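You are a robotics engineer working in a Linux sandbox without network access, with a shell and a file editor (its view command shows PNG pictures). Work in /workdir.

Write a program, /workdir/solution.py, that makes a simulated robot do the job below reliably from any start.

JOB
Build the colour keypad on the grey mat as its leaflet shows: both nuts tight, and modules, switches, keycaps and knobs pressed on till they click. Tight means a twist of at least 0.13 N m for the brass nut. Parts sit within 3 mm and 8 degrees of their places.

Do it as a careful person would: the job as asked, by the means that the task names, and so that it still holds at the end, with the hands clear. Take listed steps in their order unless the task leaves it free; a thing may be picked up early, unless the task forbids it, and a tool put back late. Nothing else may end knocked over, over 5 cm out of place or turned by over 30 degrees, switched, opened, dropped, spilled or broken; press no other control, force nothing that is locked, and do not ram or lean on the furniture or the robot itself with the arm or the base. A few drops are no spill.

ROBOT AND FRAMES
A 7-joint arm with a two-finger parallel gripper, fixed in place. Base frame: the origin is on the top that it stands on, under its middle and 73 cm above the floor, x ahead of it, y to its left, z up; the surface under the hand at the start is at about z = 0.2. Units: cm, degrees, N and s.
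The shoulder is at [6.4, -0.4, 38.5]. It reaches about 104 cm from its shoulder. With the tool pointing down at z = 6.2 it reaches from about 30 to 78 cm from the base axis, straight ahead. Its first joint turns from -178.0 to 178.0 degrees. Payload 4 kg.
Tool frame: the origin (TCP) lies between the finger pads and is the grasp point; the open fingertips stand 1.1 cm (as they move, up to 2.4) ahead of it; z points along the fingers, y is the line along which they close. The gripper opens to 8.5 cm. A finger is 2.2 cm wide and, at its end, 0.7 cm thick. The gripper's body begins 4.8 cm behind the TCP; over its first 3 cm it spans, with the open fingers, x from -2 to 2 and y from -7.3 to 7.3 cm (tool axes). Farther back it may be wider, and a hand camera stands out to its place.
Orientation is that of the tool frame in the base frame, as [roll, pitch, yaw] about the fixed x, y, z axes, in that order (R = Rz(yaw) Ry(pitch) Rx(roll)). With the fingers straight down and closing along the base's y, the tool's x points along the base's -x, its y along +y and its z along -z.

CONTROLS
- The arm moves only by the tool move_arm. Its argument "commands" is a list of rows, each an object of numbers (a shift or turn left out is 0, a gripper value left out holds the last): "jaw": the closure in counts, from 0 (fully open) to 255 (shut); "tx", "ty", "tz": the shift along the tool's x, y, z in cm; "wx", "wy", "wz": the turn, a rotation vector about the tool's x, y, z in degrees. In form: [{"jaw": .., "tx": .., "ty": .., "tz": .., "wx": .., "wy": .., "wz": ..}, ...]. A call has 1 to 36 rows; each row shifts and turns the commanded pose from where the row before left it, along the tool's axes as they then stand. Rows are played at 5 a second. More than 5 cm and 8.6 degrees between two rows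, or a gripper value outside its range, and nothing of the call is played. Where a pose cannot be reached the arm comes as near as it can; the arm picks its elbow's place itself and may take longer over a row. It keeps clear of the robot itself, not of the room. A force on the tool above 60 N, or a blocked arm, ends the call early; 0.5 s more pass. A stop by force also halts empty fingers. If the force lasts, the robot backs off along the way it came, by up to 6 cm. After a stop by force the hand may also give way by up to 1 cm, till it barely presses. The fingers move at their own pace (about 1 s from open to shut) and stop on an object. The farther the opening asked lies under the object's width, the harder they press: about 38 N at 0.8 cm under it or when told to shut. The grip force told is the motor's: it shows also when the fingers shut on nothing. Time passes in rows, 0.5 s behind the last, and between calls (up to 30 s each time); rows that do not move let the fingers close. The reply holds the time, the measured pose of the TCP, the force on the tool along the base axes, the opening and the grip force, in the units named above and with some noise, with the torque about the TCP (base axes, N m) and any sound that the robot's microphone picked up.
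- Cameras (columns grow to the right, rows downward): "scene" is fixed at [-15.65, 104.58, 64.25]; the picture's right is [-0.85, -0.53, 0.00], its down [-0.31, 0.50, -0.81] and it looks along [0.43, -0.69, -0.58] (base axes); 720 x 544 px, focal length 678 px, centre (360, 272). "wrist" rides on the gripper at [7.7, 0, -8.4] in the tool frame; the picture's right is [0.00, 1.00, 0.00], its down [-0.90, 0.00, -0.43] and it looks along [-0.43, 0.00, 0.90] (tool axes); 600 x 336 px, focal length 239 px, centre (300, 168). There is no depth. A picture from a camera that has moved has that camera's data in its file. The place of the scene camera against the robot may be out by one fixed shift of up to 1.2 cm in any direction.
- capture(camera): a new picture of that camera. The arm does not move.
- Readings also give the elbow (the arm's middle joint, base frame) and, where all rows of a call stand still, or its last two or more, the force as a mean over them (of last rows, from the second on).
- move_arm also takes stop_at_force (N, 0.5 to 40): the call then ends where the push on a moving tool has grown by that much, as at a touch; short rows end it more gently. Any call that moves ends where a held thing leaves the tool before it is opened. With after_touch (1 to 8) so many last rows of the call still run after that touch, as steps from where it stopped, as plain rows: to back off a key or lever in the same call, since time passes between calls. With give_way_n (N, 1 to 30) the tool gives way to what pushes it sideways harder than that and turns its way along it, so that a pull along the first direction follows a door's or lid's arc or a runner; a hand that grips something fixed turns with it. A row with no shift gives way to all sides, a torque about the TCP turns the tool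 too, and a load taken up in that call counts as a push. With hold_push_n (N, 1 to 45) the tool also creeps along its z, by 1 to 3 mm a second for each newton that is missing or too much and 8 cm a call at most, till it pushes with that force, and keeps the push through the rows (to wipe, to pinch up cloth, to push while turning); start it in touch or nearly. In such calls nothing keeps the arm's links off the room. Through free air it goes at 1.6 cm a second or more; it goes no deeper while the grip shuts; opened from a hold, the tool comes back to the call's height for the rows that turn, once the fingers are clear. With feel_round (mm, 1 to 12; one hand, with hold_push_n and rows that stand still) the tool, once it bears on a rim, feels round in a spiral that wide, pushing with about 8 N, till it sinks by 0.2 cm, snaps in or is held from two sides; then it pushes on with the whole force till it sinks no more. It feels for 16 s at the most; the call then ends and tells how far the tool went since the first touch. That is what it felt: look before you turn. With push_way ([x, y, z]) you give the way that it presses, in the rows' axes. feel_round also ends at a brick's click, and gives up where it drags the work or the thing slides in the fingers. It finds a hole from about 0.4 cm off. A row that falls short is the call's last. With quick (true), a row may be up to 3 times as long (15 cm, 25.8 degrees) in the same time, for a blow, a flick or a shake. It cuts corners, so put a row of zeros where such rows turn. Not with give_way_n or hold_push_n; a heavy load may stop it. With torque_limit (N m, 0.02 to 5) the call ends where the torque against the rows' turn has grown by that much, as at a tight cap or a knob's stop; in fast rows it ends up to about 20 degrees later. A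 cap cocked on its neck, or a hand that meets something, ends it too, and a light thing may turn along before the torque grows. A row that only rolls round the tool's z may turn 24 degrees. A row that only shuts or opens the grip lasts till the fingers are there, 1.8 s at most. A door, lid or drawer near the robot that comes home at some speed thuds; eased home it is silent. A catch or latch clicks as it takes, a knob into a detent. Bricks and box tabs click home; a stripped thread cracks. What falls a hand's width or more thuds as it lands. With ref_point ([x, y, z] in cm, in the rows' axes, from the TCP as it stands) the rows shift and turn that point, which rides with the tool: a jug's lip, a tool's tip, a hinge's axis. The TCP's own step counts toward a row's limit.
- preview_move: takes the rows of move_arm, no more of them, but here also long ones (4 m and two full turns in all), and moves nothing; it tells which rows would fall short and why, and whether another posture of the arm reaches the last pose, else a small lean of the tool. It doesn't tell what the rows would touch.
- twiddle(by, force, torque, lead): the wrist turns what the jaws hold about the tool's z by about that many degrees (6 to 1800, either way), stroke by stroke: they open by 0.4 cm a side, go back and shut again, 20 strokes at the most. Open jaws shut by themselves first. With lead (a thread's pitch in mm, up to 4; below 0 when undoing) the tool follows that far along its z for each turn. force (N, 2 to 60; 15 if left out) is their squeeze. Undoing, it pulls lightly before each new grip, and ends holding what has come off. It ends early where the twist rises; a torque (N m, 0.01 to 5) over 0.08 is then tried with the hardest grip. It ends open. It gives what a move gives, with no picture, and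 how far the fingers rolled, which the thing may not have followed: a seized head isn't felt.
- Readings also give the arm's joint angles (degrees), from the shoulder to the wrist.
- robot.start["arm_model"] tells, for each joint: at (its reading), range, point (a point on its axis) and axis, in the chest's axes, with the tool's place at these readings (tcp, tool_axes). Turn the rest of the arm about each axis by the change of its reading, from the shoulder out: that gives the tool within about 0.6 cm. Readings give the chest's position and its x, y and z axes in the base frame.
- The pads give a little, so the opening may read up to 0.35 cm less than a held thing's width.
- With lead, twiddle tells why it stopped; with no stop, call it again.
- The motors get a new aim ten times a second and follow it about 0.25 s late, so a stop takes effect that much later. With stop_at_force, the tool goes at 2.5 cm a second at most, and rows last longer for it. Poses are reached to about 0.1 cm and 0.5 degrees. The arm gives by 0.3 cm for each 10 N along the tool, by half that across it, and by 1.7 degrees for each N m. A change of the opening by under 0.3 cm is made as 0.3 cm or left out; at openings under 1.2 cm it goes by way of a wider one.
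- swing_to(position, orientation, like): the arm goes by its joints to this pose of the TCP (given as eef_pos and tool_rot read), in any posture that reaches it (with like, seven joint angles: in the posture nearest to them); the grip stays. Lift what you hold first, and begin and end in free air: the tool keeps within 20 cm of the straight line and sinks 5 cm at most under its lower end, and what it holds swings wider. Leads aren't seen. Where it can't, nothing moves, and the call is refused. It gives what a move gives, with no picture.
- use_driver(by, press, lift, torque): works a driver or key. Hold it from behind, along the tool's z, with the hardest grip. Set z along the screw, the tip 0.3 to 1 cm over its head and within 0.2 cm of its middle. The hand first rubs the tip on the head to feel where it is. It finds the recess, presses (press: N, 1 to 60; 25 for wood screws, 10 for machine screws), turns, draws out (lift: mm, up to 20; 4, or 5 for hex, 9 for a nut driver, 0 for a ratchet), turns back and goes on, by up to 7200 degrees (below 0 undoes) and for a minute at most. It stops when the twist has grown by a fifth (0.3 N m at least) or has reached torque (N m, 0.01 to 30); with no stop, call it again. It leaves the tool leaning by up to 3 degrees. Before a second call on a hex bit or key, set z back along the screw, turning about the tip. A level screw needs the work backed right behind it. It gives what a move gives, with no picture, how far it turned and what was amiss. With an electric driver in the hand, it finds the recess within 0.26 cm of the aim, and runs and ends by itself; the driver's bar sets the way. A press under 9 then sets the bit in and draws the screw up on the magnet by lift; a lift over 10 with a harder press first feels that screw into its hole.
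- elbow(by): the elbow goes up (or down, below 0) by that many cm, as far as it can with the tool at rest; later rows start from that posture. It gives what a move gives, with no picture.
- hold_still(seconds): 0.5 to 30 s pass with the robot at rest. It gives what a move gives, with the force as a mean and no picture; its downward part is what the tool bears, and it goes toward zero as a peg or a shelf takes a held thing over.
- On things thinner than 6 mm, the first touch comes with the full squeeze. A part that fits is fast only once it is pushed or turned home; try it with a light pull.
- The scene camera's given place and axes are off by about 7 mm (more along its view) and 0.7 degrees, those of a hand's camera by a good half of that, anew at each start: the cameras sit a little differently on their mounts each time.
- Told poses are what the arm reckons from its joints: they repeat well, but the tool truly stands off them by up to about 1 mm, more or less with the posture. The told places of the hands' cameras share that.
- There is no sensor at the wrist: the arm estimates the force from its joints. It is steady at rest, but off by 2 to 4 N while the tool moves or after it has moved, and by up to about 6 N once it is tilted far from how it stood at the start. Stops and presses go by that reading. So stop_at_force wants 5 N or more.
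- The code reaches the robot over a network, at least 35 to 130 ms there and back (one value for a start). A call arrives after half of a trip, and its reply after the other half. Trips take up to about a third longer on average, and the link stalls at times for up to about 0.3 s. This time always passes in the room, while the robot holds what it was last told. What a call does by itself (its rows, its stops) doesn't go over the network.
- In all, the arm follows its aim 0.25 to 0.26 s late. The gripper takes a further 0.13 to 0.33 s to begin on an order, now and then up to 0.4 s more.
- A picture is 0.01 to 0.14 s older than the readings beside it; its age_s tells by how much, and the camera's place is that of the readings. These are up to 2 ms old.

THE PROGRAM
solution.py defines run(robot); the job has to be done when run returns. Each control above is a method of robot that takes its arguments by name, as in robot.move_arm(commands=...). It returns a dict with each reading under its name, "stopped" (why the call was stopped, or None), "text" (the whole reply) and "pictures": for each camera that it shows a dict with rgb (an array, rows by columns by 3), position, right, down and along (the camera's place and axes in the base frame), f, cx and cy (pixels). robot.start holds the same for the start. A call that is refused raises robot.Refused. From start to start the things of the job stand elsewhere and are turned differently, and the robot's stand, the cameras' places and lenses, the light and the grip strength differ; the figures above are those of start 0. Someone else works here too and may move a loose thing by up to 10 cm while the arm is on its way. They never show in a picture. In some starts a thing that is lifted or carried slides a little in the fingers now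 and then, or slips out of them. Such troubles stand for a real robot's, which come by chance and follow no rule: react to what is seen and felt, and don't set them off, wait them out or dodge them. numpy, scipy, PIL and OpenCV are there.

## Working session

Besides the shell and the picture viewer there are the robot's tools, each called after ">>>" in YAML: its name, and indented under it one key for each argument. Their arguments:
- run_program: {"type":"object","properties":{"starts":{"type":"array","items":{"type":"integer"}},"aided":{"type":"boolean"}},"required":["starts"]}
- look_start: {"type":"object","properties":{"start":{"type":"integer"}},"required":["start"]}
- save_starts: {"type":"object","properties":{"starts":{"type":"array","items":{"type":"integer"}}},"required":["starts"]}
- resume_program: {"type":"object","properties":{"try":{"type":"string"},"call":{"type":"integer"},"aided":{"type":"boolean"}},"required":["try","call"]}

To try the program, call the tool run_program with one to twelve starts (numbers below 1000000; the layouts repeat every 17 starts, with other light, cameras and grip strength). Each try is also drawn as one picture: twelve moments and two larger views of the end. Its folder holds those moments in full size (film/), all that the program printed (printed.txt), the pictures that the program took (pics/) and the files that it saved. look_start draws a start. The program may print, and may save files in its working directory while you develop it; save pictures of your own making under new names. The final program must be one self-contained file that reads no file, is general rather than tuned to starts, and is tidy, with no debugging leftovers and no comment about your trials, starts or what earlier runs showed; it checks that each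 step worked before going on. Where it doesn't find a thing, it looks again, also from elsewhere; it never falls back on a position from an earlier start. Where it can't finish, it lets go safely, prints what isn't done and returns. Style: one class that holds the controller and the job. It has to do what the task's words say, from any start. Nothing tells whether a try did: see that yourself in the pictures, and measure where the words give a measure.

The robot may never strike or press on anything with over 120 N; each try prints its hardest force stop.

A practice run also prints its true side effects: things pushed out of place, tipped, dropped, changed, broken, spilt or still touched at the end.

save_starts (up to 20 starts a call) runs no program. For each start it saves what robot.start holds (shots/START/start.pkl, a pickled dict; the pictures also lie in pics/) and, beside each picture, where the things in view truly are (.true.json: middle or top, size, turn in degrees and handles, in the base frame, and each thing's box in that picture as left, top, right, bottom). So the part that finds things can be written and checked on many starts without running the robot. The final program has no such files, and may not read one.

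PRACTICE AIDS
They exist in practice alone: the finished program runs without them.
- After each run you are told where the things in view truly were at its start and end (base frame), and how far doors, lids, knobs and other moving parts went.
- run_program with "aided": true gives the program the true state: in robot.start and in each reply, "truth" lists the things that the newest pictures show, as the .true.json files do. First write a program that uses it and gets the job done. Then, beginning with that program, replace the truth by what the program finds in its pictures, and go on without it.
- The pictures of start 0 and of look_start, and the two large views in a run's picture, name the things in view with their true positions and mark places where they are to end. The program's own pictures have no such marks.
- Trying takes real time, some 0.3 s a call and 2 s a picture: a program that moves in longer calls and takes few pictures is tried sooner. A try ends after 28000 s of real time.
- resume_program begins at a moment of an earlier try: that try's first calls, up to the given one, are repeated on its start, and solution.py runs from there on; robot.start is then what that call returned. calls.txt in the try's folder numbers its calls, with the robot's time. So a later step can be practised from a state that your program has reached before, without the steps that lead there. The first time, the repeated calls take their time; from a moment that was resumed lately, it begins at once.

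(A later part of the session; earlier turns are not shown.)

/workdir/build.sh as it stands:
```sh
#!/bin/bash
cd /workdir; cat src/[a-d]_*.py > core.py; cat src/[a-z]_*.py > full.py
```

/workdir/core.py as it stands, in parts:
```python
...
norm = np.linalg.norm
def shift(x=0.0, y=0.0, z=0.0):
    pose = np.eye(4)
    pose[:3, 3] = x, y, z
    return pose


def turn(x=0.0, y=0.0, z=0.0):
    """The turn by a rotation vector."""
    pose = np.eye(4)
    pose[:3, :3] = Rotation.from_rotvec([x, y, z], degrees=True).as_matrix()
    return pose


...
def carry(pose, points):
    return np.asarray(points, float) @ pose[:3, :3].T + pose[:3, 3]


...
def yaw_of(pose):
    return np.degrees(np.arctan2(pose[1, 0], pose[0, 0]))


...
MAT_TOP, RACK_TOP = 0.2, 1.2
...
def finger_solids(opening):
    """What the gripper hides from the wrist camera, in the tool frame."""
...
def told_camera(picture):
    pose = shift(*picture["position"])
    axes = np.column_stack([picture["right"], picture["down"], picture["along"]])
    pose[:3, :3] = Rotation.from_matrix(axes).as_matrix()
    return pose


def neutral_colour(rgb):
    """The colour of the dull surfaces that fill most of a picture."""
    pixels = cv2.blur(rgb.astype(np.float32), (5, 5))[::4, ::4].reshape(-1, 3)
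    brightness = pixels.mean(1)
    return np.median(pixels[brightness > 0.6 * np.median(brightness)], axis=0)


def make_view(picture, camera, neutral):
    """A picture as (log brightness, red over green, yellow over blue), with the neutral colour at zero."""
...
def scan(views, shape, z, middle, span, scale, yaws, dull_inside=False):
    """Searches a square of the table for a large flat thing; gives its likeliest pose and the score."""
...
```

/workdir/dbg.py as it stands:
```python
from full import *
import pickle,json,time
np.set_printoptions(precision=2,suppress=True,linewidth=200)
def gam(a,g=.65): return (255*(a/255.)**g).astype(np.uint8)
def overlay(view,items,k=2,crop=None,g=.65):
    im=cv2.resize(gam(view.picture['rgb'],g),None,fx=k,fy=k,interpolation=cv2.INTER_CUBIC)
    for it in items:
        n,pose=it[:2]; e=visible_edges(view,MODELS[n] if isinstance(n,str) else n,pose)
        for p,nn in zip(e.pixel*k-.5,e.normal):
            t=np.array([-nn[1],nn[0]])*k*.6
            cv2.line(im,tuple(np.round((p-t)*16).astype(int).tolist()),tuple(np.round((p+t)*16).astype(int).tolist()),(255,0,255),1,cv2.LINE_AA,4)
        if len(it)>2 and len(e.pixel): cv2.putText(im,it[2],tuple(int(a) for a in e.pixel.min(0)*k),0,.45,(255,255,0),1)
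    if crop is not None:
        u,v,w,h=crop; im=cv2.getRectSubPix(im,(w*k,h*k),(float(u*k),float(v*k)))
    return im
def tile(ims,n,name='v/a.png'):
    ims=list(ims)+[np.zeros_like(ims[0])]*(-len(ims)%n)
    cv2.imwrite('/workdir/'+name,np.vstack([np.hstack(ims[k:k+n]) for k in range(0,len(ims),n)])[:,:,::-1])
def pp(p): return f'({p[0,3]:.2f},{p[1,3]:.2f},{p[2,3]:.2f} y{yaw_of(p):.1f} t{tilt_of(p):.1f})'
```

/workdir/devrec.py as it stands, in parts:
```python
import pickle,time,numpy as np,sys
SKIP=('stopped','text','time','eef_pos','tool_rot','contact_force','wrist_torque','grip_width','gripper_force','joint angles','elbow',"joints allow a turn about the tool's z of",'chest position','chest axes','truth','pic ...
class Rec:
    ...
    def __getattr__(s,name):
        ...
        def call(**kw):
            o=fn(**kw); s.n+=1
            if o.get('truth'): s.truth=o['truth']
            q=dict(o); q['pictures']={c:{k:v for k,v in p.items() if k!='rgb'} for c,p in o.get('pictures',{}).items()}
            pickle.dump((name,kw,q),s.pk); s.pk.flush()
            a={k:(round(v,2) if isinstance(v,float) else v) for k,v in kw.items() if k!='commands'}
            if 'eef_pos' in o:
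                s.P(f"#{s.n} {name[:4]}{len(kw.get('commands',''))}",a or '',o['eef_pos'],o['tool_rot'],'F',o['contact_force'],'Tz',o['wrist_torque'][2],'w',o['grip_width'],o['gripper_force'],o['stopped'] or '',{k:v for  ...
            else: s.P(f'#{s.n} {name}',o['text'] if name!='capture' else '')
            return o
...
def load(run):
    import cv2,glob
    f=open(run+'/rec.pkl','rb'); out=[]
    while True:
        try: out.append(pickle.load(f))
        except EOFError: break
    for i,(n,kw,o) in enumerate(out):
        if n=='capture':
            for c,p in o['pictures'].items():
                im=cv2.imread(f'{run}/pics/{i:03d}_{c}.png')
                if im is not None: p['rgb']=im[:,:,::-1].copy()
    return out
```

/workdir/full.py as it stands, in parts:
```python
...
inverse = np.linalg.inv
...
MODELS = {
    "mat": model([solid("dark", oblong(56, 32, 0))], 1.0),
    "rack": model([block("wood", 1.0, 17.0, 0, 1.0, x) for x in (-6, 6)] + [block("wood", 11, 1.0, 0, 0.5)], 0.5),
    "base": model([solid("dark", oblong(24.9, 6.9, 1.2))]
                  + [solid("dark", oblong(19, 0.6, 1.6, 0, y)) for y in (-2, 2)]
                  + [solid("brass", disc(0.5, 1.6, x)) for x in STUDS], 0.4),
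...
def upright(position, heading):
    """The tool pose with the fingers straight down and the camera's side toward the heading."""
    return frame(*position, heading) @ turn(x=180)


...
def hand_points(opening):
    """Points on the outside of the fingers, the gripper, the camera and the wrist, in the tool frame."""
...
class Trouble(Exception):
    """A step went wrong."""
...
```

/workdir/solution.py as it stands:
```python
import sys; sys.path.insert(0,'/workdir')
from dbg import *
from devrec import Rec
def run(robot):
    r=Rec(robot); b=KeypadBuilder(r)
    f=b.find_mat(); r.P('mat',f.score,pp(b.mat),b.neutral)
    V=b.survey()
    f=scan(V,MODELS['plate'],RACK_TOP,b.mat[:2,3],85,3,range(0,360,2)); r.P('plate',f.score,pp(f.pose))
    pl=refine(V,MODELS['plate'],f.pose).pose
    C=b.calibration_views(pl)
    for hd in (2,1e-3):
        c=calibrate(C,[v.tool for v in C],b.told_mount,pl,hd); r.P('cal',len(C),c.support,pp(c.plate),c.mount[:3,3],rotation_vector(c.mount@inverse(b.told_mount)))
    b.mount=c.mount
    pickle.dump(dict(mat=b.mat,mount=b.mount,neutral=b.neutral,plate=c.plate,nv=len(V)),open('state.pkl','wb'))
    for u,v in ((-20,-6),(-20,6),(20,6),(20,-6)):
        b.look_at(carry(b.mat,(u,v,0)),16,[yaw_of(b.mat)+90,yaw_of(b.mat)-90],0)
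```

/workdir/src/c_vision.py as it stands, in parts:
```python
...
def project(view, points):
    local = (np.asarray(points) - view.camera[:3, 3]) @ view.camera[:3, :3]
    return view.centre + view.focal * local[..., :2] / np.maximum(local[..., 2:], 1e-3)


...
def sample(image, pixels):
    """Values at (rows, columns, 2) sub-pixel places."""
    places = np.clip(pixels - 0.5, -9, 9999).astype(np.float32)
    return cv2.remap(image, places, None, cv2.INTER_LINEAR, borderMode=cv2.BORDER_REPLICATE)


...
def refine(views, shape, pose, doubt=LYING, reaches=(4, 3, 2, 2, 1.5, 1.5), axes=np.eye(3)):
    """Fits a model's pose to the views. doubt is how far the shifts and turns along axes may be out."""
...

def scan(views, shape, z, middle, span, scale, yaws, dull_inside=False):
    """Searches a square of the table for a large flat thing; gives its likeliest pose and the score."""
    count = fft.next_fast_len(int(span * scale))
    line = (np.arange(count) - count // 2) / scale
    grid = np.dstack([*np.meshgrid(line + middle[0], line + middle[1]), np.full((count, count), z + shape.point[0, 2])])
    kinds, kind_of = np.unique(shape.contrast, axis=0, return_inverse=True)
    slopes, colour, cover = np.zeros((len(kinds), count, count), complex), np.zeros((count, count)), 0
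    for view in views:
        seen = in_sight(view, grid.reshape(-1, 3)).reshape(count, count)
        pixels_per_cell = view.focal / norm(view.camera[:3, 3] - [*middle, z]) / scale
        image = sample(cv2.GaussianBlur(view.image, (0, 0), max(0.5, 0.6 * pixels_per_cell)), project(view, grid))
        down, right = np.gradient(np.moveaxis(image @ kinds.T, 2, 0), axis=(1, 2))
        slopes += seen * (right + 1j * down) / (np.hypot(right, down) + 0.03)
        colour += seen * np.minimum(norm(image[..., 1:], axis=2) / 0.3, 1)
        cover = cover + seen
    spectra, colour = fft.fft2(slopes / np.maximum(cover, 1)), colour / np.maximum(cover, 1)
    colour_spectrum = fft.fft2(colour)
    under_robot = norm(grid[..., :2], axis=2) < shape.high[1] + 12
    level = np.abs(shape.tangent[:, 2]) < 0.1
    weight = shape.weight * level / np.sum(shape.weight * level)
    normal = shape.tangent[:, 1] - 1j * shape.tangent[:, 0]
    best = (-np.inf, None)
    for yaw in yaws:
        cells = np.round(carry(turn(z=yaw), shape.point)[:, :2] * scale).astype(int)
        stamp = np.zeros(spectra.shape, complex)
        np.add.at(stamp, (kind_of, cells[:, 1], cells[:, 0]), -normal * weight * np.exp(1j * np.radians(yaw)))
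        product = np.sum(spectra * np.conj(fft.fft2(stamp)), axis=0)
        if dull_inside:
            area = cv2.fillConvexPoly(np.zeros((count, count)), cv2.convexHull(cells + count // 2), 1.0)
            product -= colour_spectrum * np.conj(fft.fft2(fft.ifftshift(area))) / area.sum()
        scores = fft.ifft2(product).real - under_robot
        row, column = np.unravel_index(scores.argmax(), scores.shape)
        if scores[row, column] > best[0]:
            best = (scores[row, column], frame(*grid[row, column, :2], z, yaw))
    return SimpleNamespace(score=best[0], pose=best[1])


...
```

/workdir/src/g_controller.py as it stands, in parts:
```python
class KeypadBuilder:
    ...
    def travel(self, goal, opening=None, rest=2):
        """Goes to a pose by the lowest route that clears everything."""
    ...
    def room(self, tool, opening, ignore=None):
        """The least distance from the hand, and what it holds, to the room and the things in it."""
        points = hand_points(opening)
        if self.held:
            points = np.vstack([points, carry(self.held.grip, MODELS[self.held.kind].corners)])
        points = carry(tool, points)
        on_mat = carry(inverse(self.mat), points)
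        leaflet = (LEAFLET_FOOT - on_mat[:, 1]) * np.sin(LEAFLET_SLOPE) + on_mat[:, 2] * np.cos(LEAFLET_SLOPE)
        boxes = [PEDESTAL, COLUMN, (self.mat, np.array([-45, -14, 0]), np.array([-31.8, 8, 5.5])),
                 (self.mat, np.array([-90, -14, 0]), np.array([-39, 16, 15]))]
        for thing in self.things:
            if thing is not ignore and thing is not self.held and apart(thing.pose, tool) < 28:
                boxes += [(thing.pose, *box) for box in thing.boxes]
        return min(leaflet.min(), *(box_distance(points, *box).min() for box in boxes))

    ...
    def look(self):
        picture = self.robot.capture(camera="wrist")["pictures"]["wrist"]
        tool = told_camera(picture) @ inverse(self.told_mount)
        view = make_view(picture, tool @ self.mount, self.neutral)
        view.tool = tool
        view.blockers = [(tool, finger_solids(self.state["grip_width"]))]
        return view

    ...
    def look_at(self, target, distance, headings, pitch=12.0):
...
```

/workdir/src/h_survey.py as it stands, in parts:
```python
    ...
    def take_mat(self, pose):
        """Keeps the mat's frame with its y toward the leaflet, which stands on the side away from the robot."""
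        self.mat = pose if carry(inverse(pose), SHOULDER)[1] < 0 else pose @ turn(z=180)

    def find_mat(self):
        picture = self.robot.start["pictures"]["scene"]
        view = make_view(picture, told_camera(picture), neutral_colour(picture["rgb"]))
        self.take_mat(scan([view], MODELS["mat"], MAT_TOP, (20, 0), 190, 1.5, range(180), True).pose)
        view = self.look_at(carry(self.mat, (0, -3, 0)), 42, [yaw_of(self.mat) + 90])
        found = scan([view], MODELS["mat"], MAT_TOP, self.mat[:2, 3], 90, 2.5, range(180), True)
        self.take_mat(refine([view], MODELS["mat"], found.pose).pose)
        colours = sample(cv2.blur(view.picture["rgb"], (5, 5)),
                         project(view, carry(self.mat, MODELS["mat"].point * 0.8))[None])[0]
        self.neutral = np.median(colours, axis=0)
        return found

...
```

```bash
cd /workdir && ls runs | tr '\n' ' '; ls runs/007_start1 runs/007_start1/pics | head -40; for k in 1 3 5 10; do head -5 runs/007_start$k/log.txt | cut -c1-250; done; cat t_mat.py; cat shots/1/pics/000_scene.true.json | head -30
```

```text
002_start0 003_start0 004_start13 005_start3 006_start0 006_start2 007_start1 007_start10 007_start11 007_start12 007_start14 007_start3 007_start4 007_start5 007_start6 007_start7 007_start8 007_start9 runs/007_start1:
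calls.txt
film
film.png
log.txt
pics
printed.txt
rec.pkl
solution.py

runs/007_start1/pics:
000_scene.json
000_scene.png
000_wrist.json
000_wrist.png
003_wrist.json
003_wrist.png
#1 move31  [23.89, -47.52, 32.38] [180.0, -12.2, 0.1] F [-0.6, 0.9, 1.3] Tz -0.1 w 8.53 0.1   j [-100, 34, -40, 84, 11, 63, 62] t7.4 r5
#2 capture 
mat 0.13230957939158658 (42.98,-57.68,0.20 y-180.0 t0.0) [83. 82. 80.]
#3 move14  [58.13, -36.87, 17.93] [-178.0, -12.3, -80.9] F [-4.7, 1.9, 5.4] Tz 0.14 w 8.53 0.1 stopped in row 12: the force on the tool passed its limit at 88 N (the readings are from after the stop); the commanded pose is now the measured one {'stop
#1 move27  [16.46, 40.67, 32.31] [179.9, -12.1, 0.2] F [-1.0, -2.2, 0.9] Tz 0.14 w 8.52 0.2   j [80, 19, -6, 101, 16, 60, -94] t6.6 r5
#2 capture 
mat 0.11152222366424902 (68.53,6.27,0.20 y-173.0 t0.0) [140. 138. 131.]
#3 move20  [57.3, 35.48, 20.61] [-163.2, -7.8, -55.5] F [-5.4, -4.4, 2.1] Tz 0.05 w 8.4 0.1 stopped in row 14: the force on the tool passed its limit at 60 N (the readings are from after the stop); the commanded pose is now the measured one {'stops s
#1 move15  [37.13, -23.12, 32.34] [179.8, -12.1, -90.0] F [2.6, -0.3, 1.3] Tz -0.3 w 8.53 0.0   j [-2, 13, 32, 111, 4, 51, -60] t4.2 r3
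#2 capture 
mat 0.15812717006639634 (3.73,-74.80,0.20 y93.0 t0.0) [132. 128. 126.]
#3 move20  [32.14, -62.42, 19.68] [-152.4, -7.0, -149.5] F [-1.0, 8.1, 2.6] Tz -0.31 w 8.32 0.0 stopped in row 14: the force on the tool passed its limit at 60 N (the readings are from after the stop); the commanded pose is now the measured one {'sto
#1 move27  [21.31, 42.1, 32.38] [-179.9, -12.0, -0.2] F [-1.4, -1.0, -0.2] Tz 0.21 w 8.51 0.0   j [82, 21, 5, 97, 12, 59, -83] t7.3 r4
#2 capture 
mat 0.164919026950737 (74.00,10.80,0.20 y1.0 t0.0) [121. 113.  99.]
#3 move21  [52.21, -12.36, 13.33] [180.0, -12.1, 91.0] F [-0.6, -0.4, 1.0] Tz 0.26 w 8.51 0.0   j [-47, 54, -42, 94, 30, 49, 87] t13.1 r9
#4 capture 
from dbg import *
import sys,glob
for s in sorted(int(g.split('/')[1]) for g in glob.glob('shots/*')):
    d=pickle.load(open(f'shots/{s}/start.pkl','rb')); p=d['pictures']['scene']; t=time.time()
    v=make_view(p,told_camera(p),neutral_colour(p['rgb']))
    r=scan([v],MODELS['mat'],.2,(20,0),190,1.2,range(0,180,2),True)
    f=refine([v],MODELS['mat'],r.pose,reaches=(10,8,5,3,3))
    T=json.load(open(f'shots/{s}/pics/000_scene.true.json'))['things']
    print(s,round(r.score,2),pp(r.pose),pp(f.pose),round(f.support,2),carry(inverse(f.pose),T[2]['centre']),round(time.time()-t,1))
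{"time_s": 0.0, "things": [{"name": "keypad base", "centre": [21.1, -47.0, 1.9], "size": [25.0, 7.0, 3.3], "yaw": -90.0, "tilt": 0, "foot_top_z": [0.2, 3.5], "box": [303, 303, 488, 430]}, {"name": "keypad board", "centre": [34.7, -52.6, 2.4], "size": [23.6, 5.8, 2.3], "yaw": -87.0, "tilt": 0, "foot_top_z": [1.2, 3.5], "box": [411, 285, 589, 385]}, {"name": "switch plate", "centre": [41.4, -47.0, 1.4], "size": [23.6, 5.8, 0.3], "yaw": -90.0, "tilt": 0, "foot_top_z": [1.2, 1.5], "box": [415, 250, 578, 339]}, {"name": "brass nut", "centre": [26.9, -26.0, 0.9], "size": [2.1, 2.1, 1.4], "yaw": -35.0, "tilt": 0, "foot_top_z": [0.2, 1.6], "box": [306, 266, 321, 281]}, {"name": "brass nut", "centre": [30.5, -32.1, 0.9], "size": [2.1, 2.1, 1.4], "yaw": 99.0, "tilt": 0, "foot_top_z": [0.2, 1.6], "box": [353, 273, 369, 288]}, {"name": "radio module", "centre": [40.4, -26.0, 0.9], "size": [1.9, 3.6, 1.3], "yaw": 146.0, "tilt": 0, "foot_top_z": [0.2, 1.5], "box": [372, 231, 388, 248]}, {"name": "screen module", "centre": [34.9, -22.1, 0.9], "size": [1.9, 3.6, 1.3], "yaw": -37.0, "tilt": 0, "foot_top_z": [0.2, 1.5], "box": [329, 234, 344, 251]}, {"name": "key switch", "centre": [25.5, -31.7, 1.1], "size": [1.6, 1.6, 1.7], "yaw": 2.0, "tilt": 0, "foot_top_z": [0.2, 1.9], "box": [325, 287, 342, 302]}, {"name": "key switch", "centre": [27.6, -36.8, 1.1], "size": [1.6, 1.6, 1.7], "yaw": -152.0, "tilt": 0, "foot_top_z": [0.2, 1.9], "box": [362, 296, 377, 311]}, {"name": "key switch", "centre": [35.5, -35.1, 1.1], "size": [1.6, 1.6, 1.7], "yaw": 33.0, "tilt": 0, "foot_top_z": [0.2, 1.9], "box": [395, 269, 407, 283]}, {"name": "key switch", "centre": [42.3, -19.6, 1.1], "size": [1.6, 1.6, 1.7], "yaw": 126.0, "tilt": 0, "foot_top_z": [0.2, 1.9], "box": [354, 215, 366, 227]}, {"name": "key switch",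 "centre": [42.0, -31.3, 1.1], "size": [1.6, 1.6, 1.7], "yaw": 5.0, "tilt": 0, "foot_top_z": [0.2, 1.9], "box": [405, 243, 419, 256]}, {"name": "key switch", "centre": [14.6, -38.9, 1.0], "size": [1.6, 1.6, 1.7], "yaw": 177.0, "tilt": 12, "foot_top_z": [0.0, 2.0], "box": [298, 345, 316, 363]}, {"name": "red keycap", "centre": [42.9, -69.8, 0.8], "size": [1.8, 1.8, 1.2], "yaw": 175.0, "tilt": 0, "foot_top_z": [0.2, 1.4], "box": [637, 359, 660, 378]}, {"name": "green keycap", "centre": [32.4, -68.6, 0.8], "size": [1.8, 1.8, 1.2], "yaw": -147.0, "tilt": 0, "foot_top_z": [0.2, 1.4], "box": [585, 396, 603, 415]}, {"name": "blue keycap", "centre": [42.9, -63.2, 0.8], "size": [1.8, 1.8, 1.2], "yaw": -59.0, "tilt": 0, "foot_top_z": [0.2, 1.4], "box": [593, 335, 609, 352]}]}
```

```bash
cd /workdir && cat > t_mat2.py <<'E'
from dbg import *
from devrec import load
import sys
ims=[]
for k in (1,3,5,10,12,4):
    L=load(f'runs/007_start{k}'); st=L[0][2]
    p=st['pictures']['scene']; v=make_view(p,told_camera(p),neutral_colour(p['rgb']))
    r=scan([v],MODELS['mat'],.2,(20,0),190,1.5,range(180),True)
    i=[i for i,(n,_,_) in enumerate(L) if n=='capture'][0]
    p=L[i][2]['pictures']['wrist']
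    import glob
    f=sorted(glob.glob(f'runs/007_start{k}/pics/*_wrist.png'))[1]
    p['rgb']=cv2.imread(f)[:,:,::-1].copy()
    w=make_view(p,told_camera(p),neutral_colour(st['pictures']['wrist']['rgb']))
    print(k,r.score,pp(r.pose),i,f)
    ims.append(overlay(w,[('mat',r.pose)],1))
tile(ims,2)
E
python t_mat2.py; cat runs/007_start1/calls.txt
```

```text
1 0.4917875401665211 (32.67,-47.33,0.20 y90.0 t0.0) 2 runs/007_start1/pics/003_wrist.png
3 0.39018570474600667 (25.33,40.67,0.20 y90.0 t0.0) 2 runs/007_start3/pics/003_wrist.png
5 0.3060381336124767 (37.33,-32.00,0.20 y0.0 t0.0) 2 runs/007_start5/pics/002_wrist.png
10 0.27351770202723474 (30.00,42.00,0.20 y90.0 t0.0) 2 runs/007_start10/pics/003_wrist.png
12 0.3836800156282363 (31.33,38.00,0.20 y90.0 t0.0) 2 runs/007_start12/pics/003_wrist.png
4 0.40377486465922574 (53.33,8.67,0.20 y45.0 t0.0) 2 runs/007_start4/pics/003_wrist.png
1 7.4 s move_arm
2 7.5 s capture
3 11.1 s move_arm[ WARN:0@0.491] global loadsave.cpp:275 findDecoder imread_('runs/007_start1/pics/002_wrist.png'): can't open/read file: check file path/integrity
[ WARN:0@1.126] global loadsave.cpp:275 findDecoder imread_('runs/007_start3/pics/002_wrist.png'): can't open/read file: check file path/integrity
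[ WARN:0@2.399] global loadsave.cpp:275 findDecoder imread_('runs/007_start10/pics/002_wrist.png'): can't open/read file: check file path/integrity
[ WARN:0@2.399] global loadsave.cpp:275 findDecoder imread_('runs/007_start10/pics/004_wrist.png'): can't open/read file: check file path/integrity
[ WARN:0@3.095] global loadsave.cpp:275 findDecoder imread_('runs/007_start12/pics/002_wrist.png'): can't open/read file: check file path/integrity
[ WARN:0@3.095] global loadsave.cpp:275 findDecoder imread_('runs/007_start12/pics/004_wrist.png'): can't open/read file: check file path/integrity
[ WARN:0@3.792] global loadsave.cpp:275 findDecoder imread_('runs/007_start4/pics/002_wrist.png'): can't open/read file: check file path/integrity
[ WARN:0@3.792] global loadsave.cpp:275 findDecoder imread_('runs/007_start4/pics/004_wrist.png'): can't open/read file: check file path/integrity
[ WARN:0@3.792] global loadsave.cpp:275 findDecoder imread_('runs/007_start4/pics/006_wrist.png'): can't open/read file: check file path/integrity
[ WARN:0@3.816] global loadsave.cpp:275 findDecoder imread_('runs/007_start4/pics/014_wrist.png'): can't open/read file: check file path/integrity
[ WARN:0@3.816] global loadsave.cpp:275 findDecoder imread_('runs/007_start4/pics/016_wrist.png'): can't open/read file: check file path/integrity
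[ WARN:0@3.816] global loadsave.cpp:275 findDecoder imread_('runs/007_start4/pics/018_wrist.png'): can't open/read file: check file path/integrity
[ WARN:0@3.816] global loadsave.cpp:275 findDecoder imread_('runs/007_start4/pics/020_wrist.png'): can't open/read file: check file path/integrity
[ WARN:0@3.833] global loadsave.cpp:275 findDecoder imread_('runs/007_start4/pics/026_wrist.png'): can't open/read file: check file path/integrity
[ WARN:0@3.833] global loadsave.cpp:275 findDecoder imread_('runs/007_start4/pics/028_wrist.png'): can't open/read file: check file path/integrity
[ WARN:0@3.850] global loadsave.cpp:275 findDecoder imread_('runs/007_start4/pics/034_wrist.png'): can't open/read file: check file path/integrity
[ WARN:0@3.850] global loadsave.cpp:275 findDecoder imread_('runs/007_start4/pics/036_wrist.png'): can't open/read file: check file path/integrity
```

View /workdir/v/a.png

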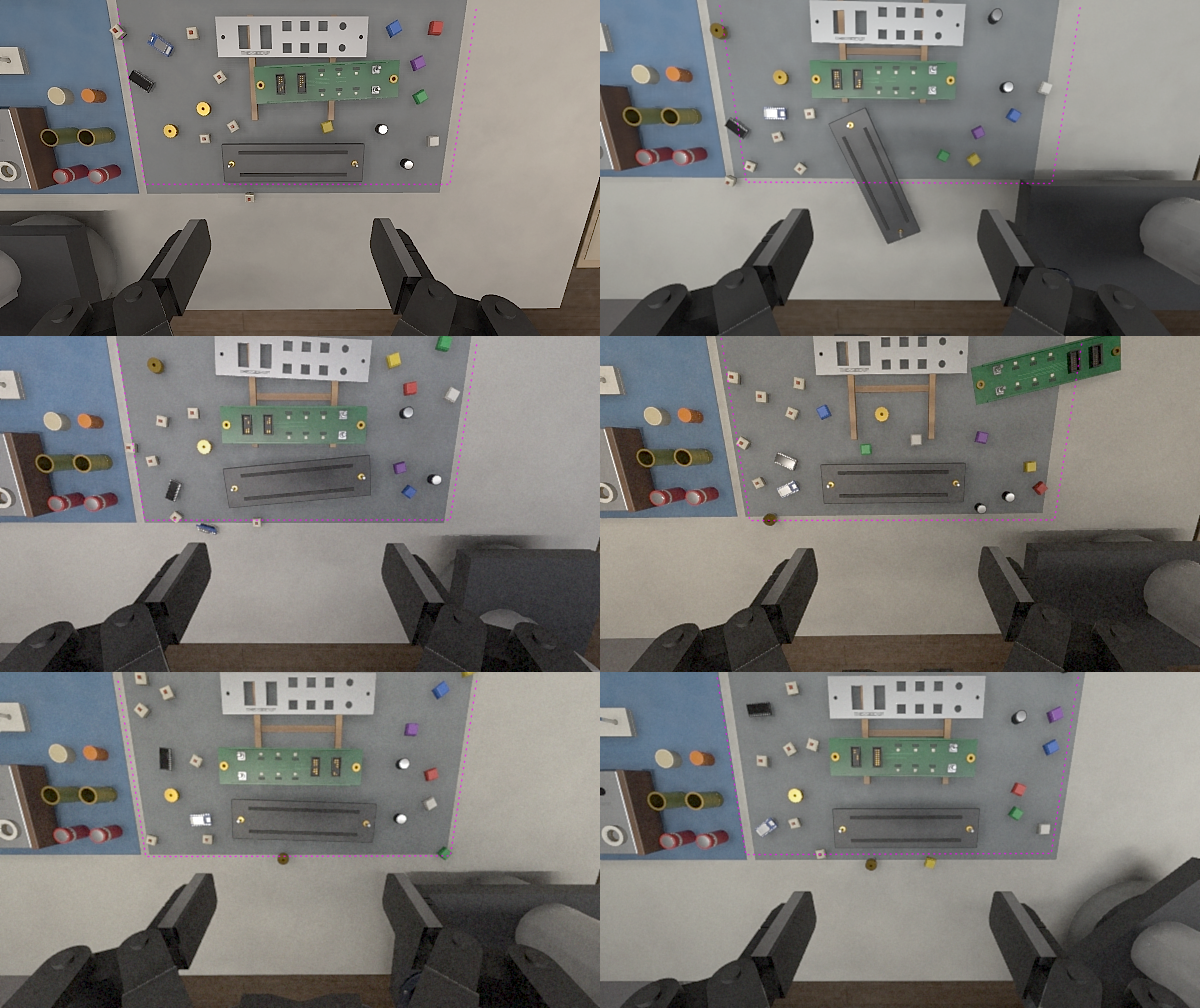

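```bash
cd /workdir && python - <<'E'
import re
s=open('devrec.py').read()
s=s.replace("""    for i,(n,kw,o) in enumerate(out):
        if n=='capture':
            for c,p in o['pictures'].items():
                im=cv2.imread(f'{run}/pics/{i:03d}_{c}.png')
                if im is not None: p['rgb']=im[:,:,::-1].copy()
""","""    files={c:sorted(glob.glob(f'{run}/pics/*_{c}.png'),key=lambda s:int(s.split('/')[-1].split('_')[0]))[1:] for c in ('wrist','scene')}
    for i,(n,kw,o) in enumerate(out):
        if n=='capture':
            for c,p in o['pictures'].items():
                if 'png' in p: p['rgb']=cv2.imdecode(p['png'],1)
                else: p['rgb']=cv2.imread(files[c].pop(0))[:,:,::-1].copy()
""")
s=s.replace("""q['pictures']={c:{k:v for k,v in p.items() if k!='rgb'} for c,p in o.get('pictures',{}).items()}""",
"""q['pictures']={c:{**{k:v for k,v in p.items() if k!='rgb'},'png':cv2.imencode('.png',p['rgb'])[1]} for c,p in o.get('pictures',{}).items()}""")
s=s.replace("import pickle,time,numpy as np,sys","import pickle,time,numpy as np,sys,cv2")
open('devrec.py','w').write(s)
E
cat > data.py <<'E'
from dbg import *
from devrec import load
def survey_data(run):
    L=load('runs/'+run); S=pickle.load(open(f'runs/{run}/state.pkl','rb')); st=L[0][2]
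    tool=shift(*st['eef_pos']); tool[:3,:3]=Rotation.from_euler('xyz',st['tool_rot'],degrees=True).as_matrix()
    told=inverse(tool)@told_camera(st['pictures']['wrist']); V=[]
    for n,kw,o in L:
        if n=='capture' and 'wrist' in o['pictures']:
            p=o['pictures']['wrist']; t=told_camera(p)@inverse(told)
            v=make_view(p,t@S['mount'],S['neutral']); v.tool=t; v.blockers=[(t,finger_solids(8.5))]; V.append(v)
    S['V']=V; S['start']=st
    return S
E
ls runs/007_start4/pics/*.png | wc -l; python - <<'E'
import sys; sys.path.insert(0,'/workdir')
from data import *
S=survey_data('007_start6'); V=S['V']; print(len(V),S['nv'])
tile([gam(v.picture['rgb']) for v in V[1:10]],3)
E
```

```text
20
18 9
```

View /workdir/v/a.png

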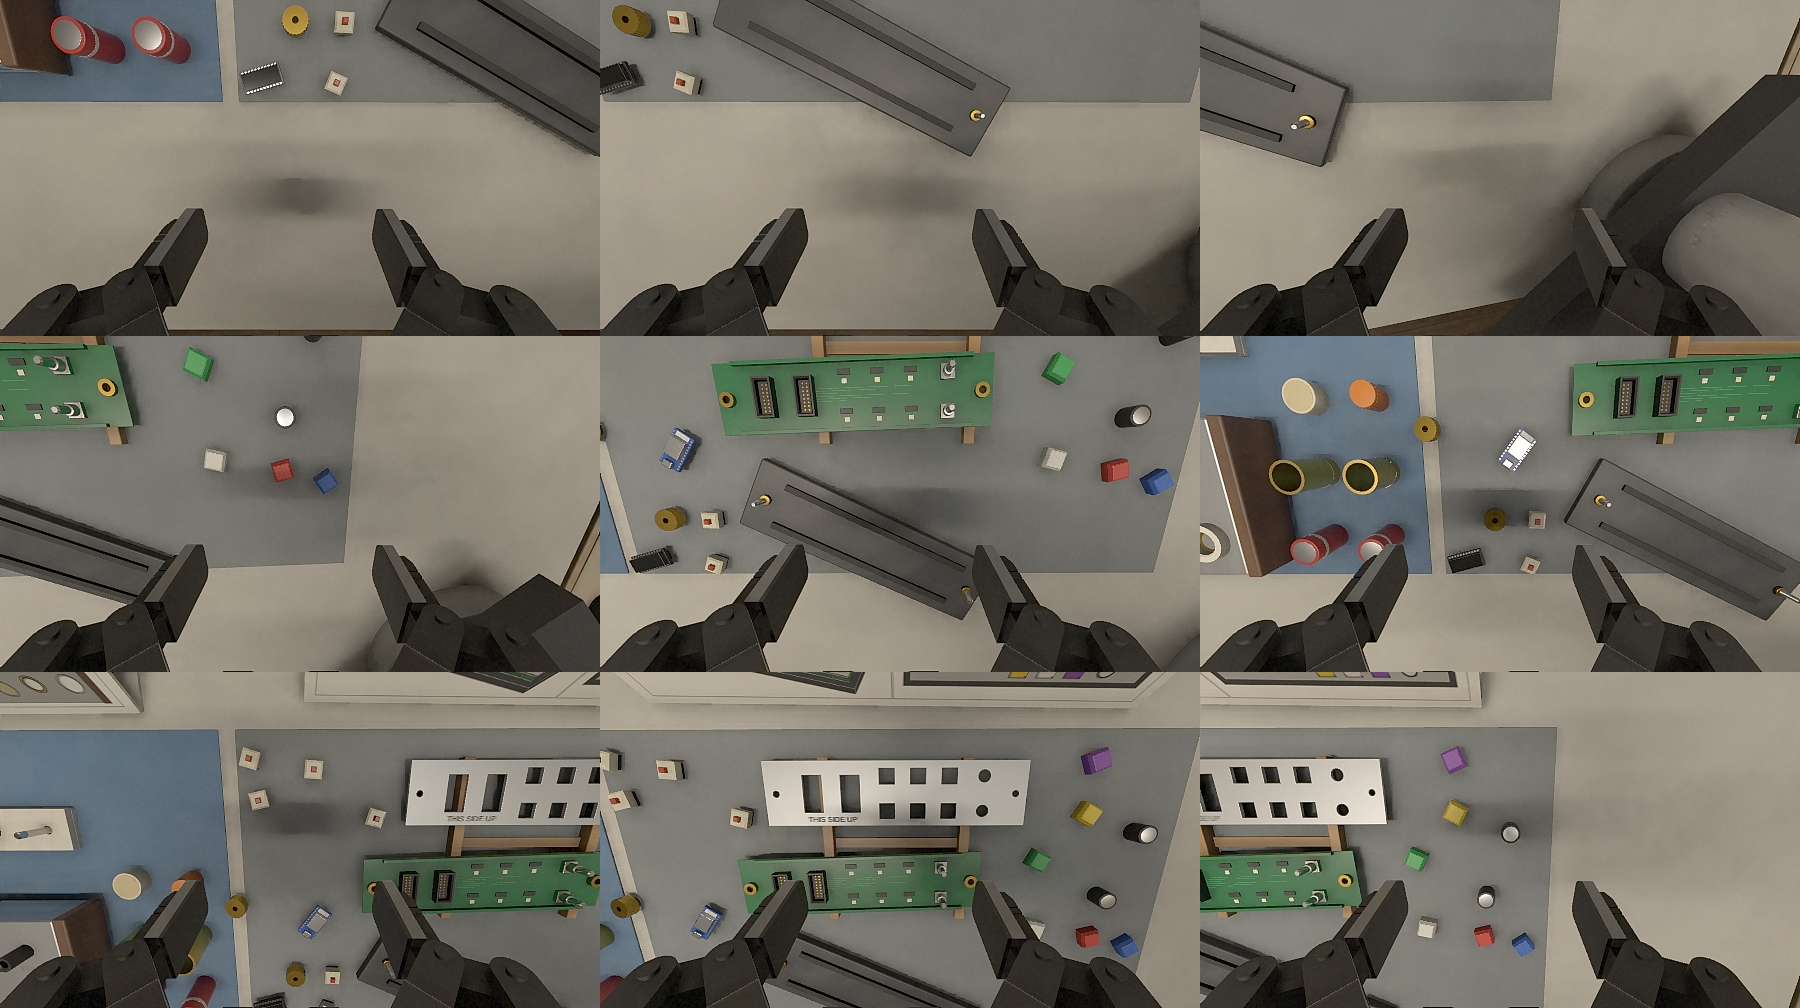

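```bash
cd /workdir && python - <<'E'
s=open('src/c_vision.py').read()
s=s.replace('''def scan(views, shape, z, middle, span, scale, yaws, dull_inside=False):
    """Searches a square of the table for a large flat thing; gives its likeliest pose and the score."""
    count = fft.next_fast_len(int(span * scale))''','''def scan(views, shape, z, middle, within, scale, yaws, dull_inside=False):
    """Searches the table round a point for a large flat thing; gives its likeliest pose and the score."""
    count = fft.next_fast_len(int(2 * (within + shape.high[0] + 3) * scale))''')
s=s.replace('''    under_robot = norm(grid[..., :2], axis=2) < shape.high[1] + 12
''','''    barred = (norm(grid[..., :2], axis=2) < shape.high[1] + 12) | (np.hypot(*np.meshgrid(line, line)) > within)
''')
s=s.replace("real - under_robot","real - 9 * barred")
open('src/c_vision.py','w').write(s)
s=open('src/h_survey.py').read()
a=s.index('    def find_mat'); b=s.index('    def survey')
s=s[:a]+'''    def views_of_the_table(self):
        """First the scene camera's picture, then pictures from high above, all round the robot."""
        picture = self.robot.start["pictures"]["scene"]
        yield [make_view(picture, told_camera(picture), neutral_colour(picture["rgb"]))]
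        views = []
        for bearing in range(-100, 101, 40):
            self.travel(turn(z=bearing) @ upright((48, 0, 40), 0) @ turn(y=22))
            views.append(self.look())
        yield views

    def find_mat(self):
        for views in self.views_of_the_table():
            self.take_mat(scan(views, MODELS["mat"], MAT_TOP, (15, 0), 65, 1.5, range(180), True).pose)
            yaw = yaw_of(self.mat)
            view = self.look_at(carry(self.mat, (0, 4, 0)), 46, [yaw + 90])
            if view:
                found = scan([view], MODELS["mat"], MAT_TOP, self.mat[:2, 3], 6, 2.5, yaw + np.arange(-5, 6), True)
                self.take_mat(refine([view], MODELS["mat"], found.pose).pose)
                if found.score > 0.15:
                    spots = project(view, carry(self.mat, MODELS["mat"].point * 0.8))
                    self.neutral = np.median(sample(cv2.blur(view.picture["rgb"], (5, 5)), spots[None])[0], axis=0)
                    return found
            self.mat = None
        raise Trouble("the grey mat was not found")

'''+s[b:]
open('src/h_survey.py','w').write(s)
s=open('src/g_controller.py').read()
s=s.replace('''        points = hand_points(opening)
        if self.held:''','''        if self.mat is None:
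            return np.inf
        points = hand_points(opening)
        if self.held:''')
open('src/g_controller.py','w').write(s)
s=open('solution.py').read()
s=s.replace("b.mat[:2,3],85,3,","b.mat[:2,3],30,3,")
open('solution.py','w').write(s)
E
./build.sh
```

```text
(no output)
```

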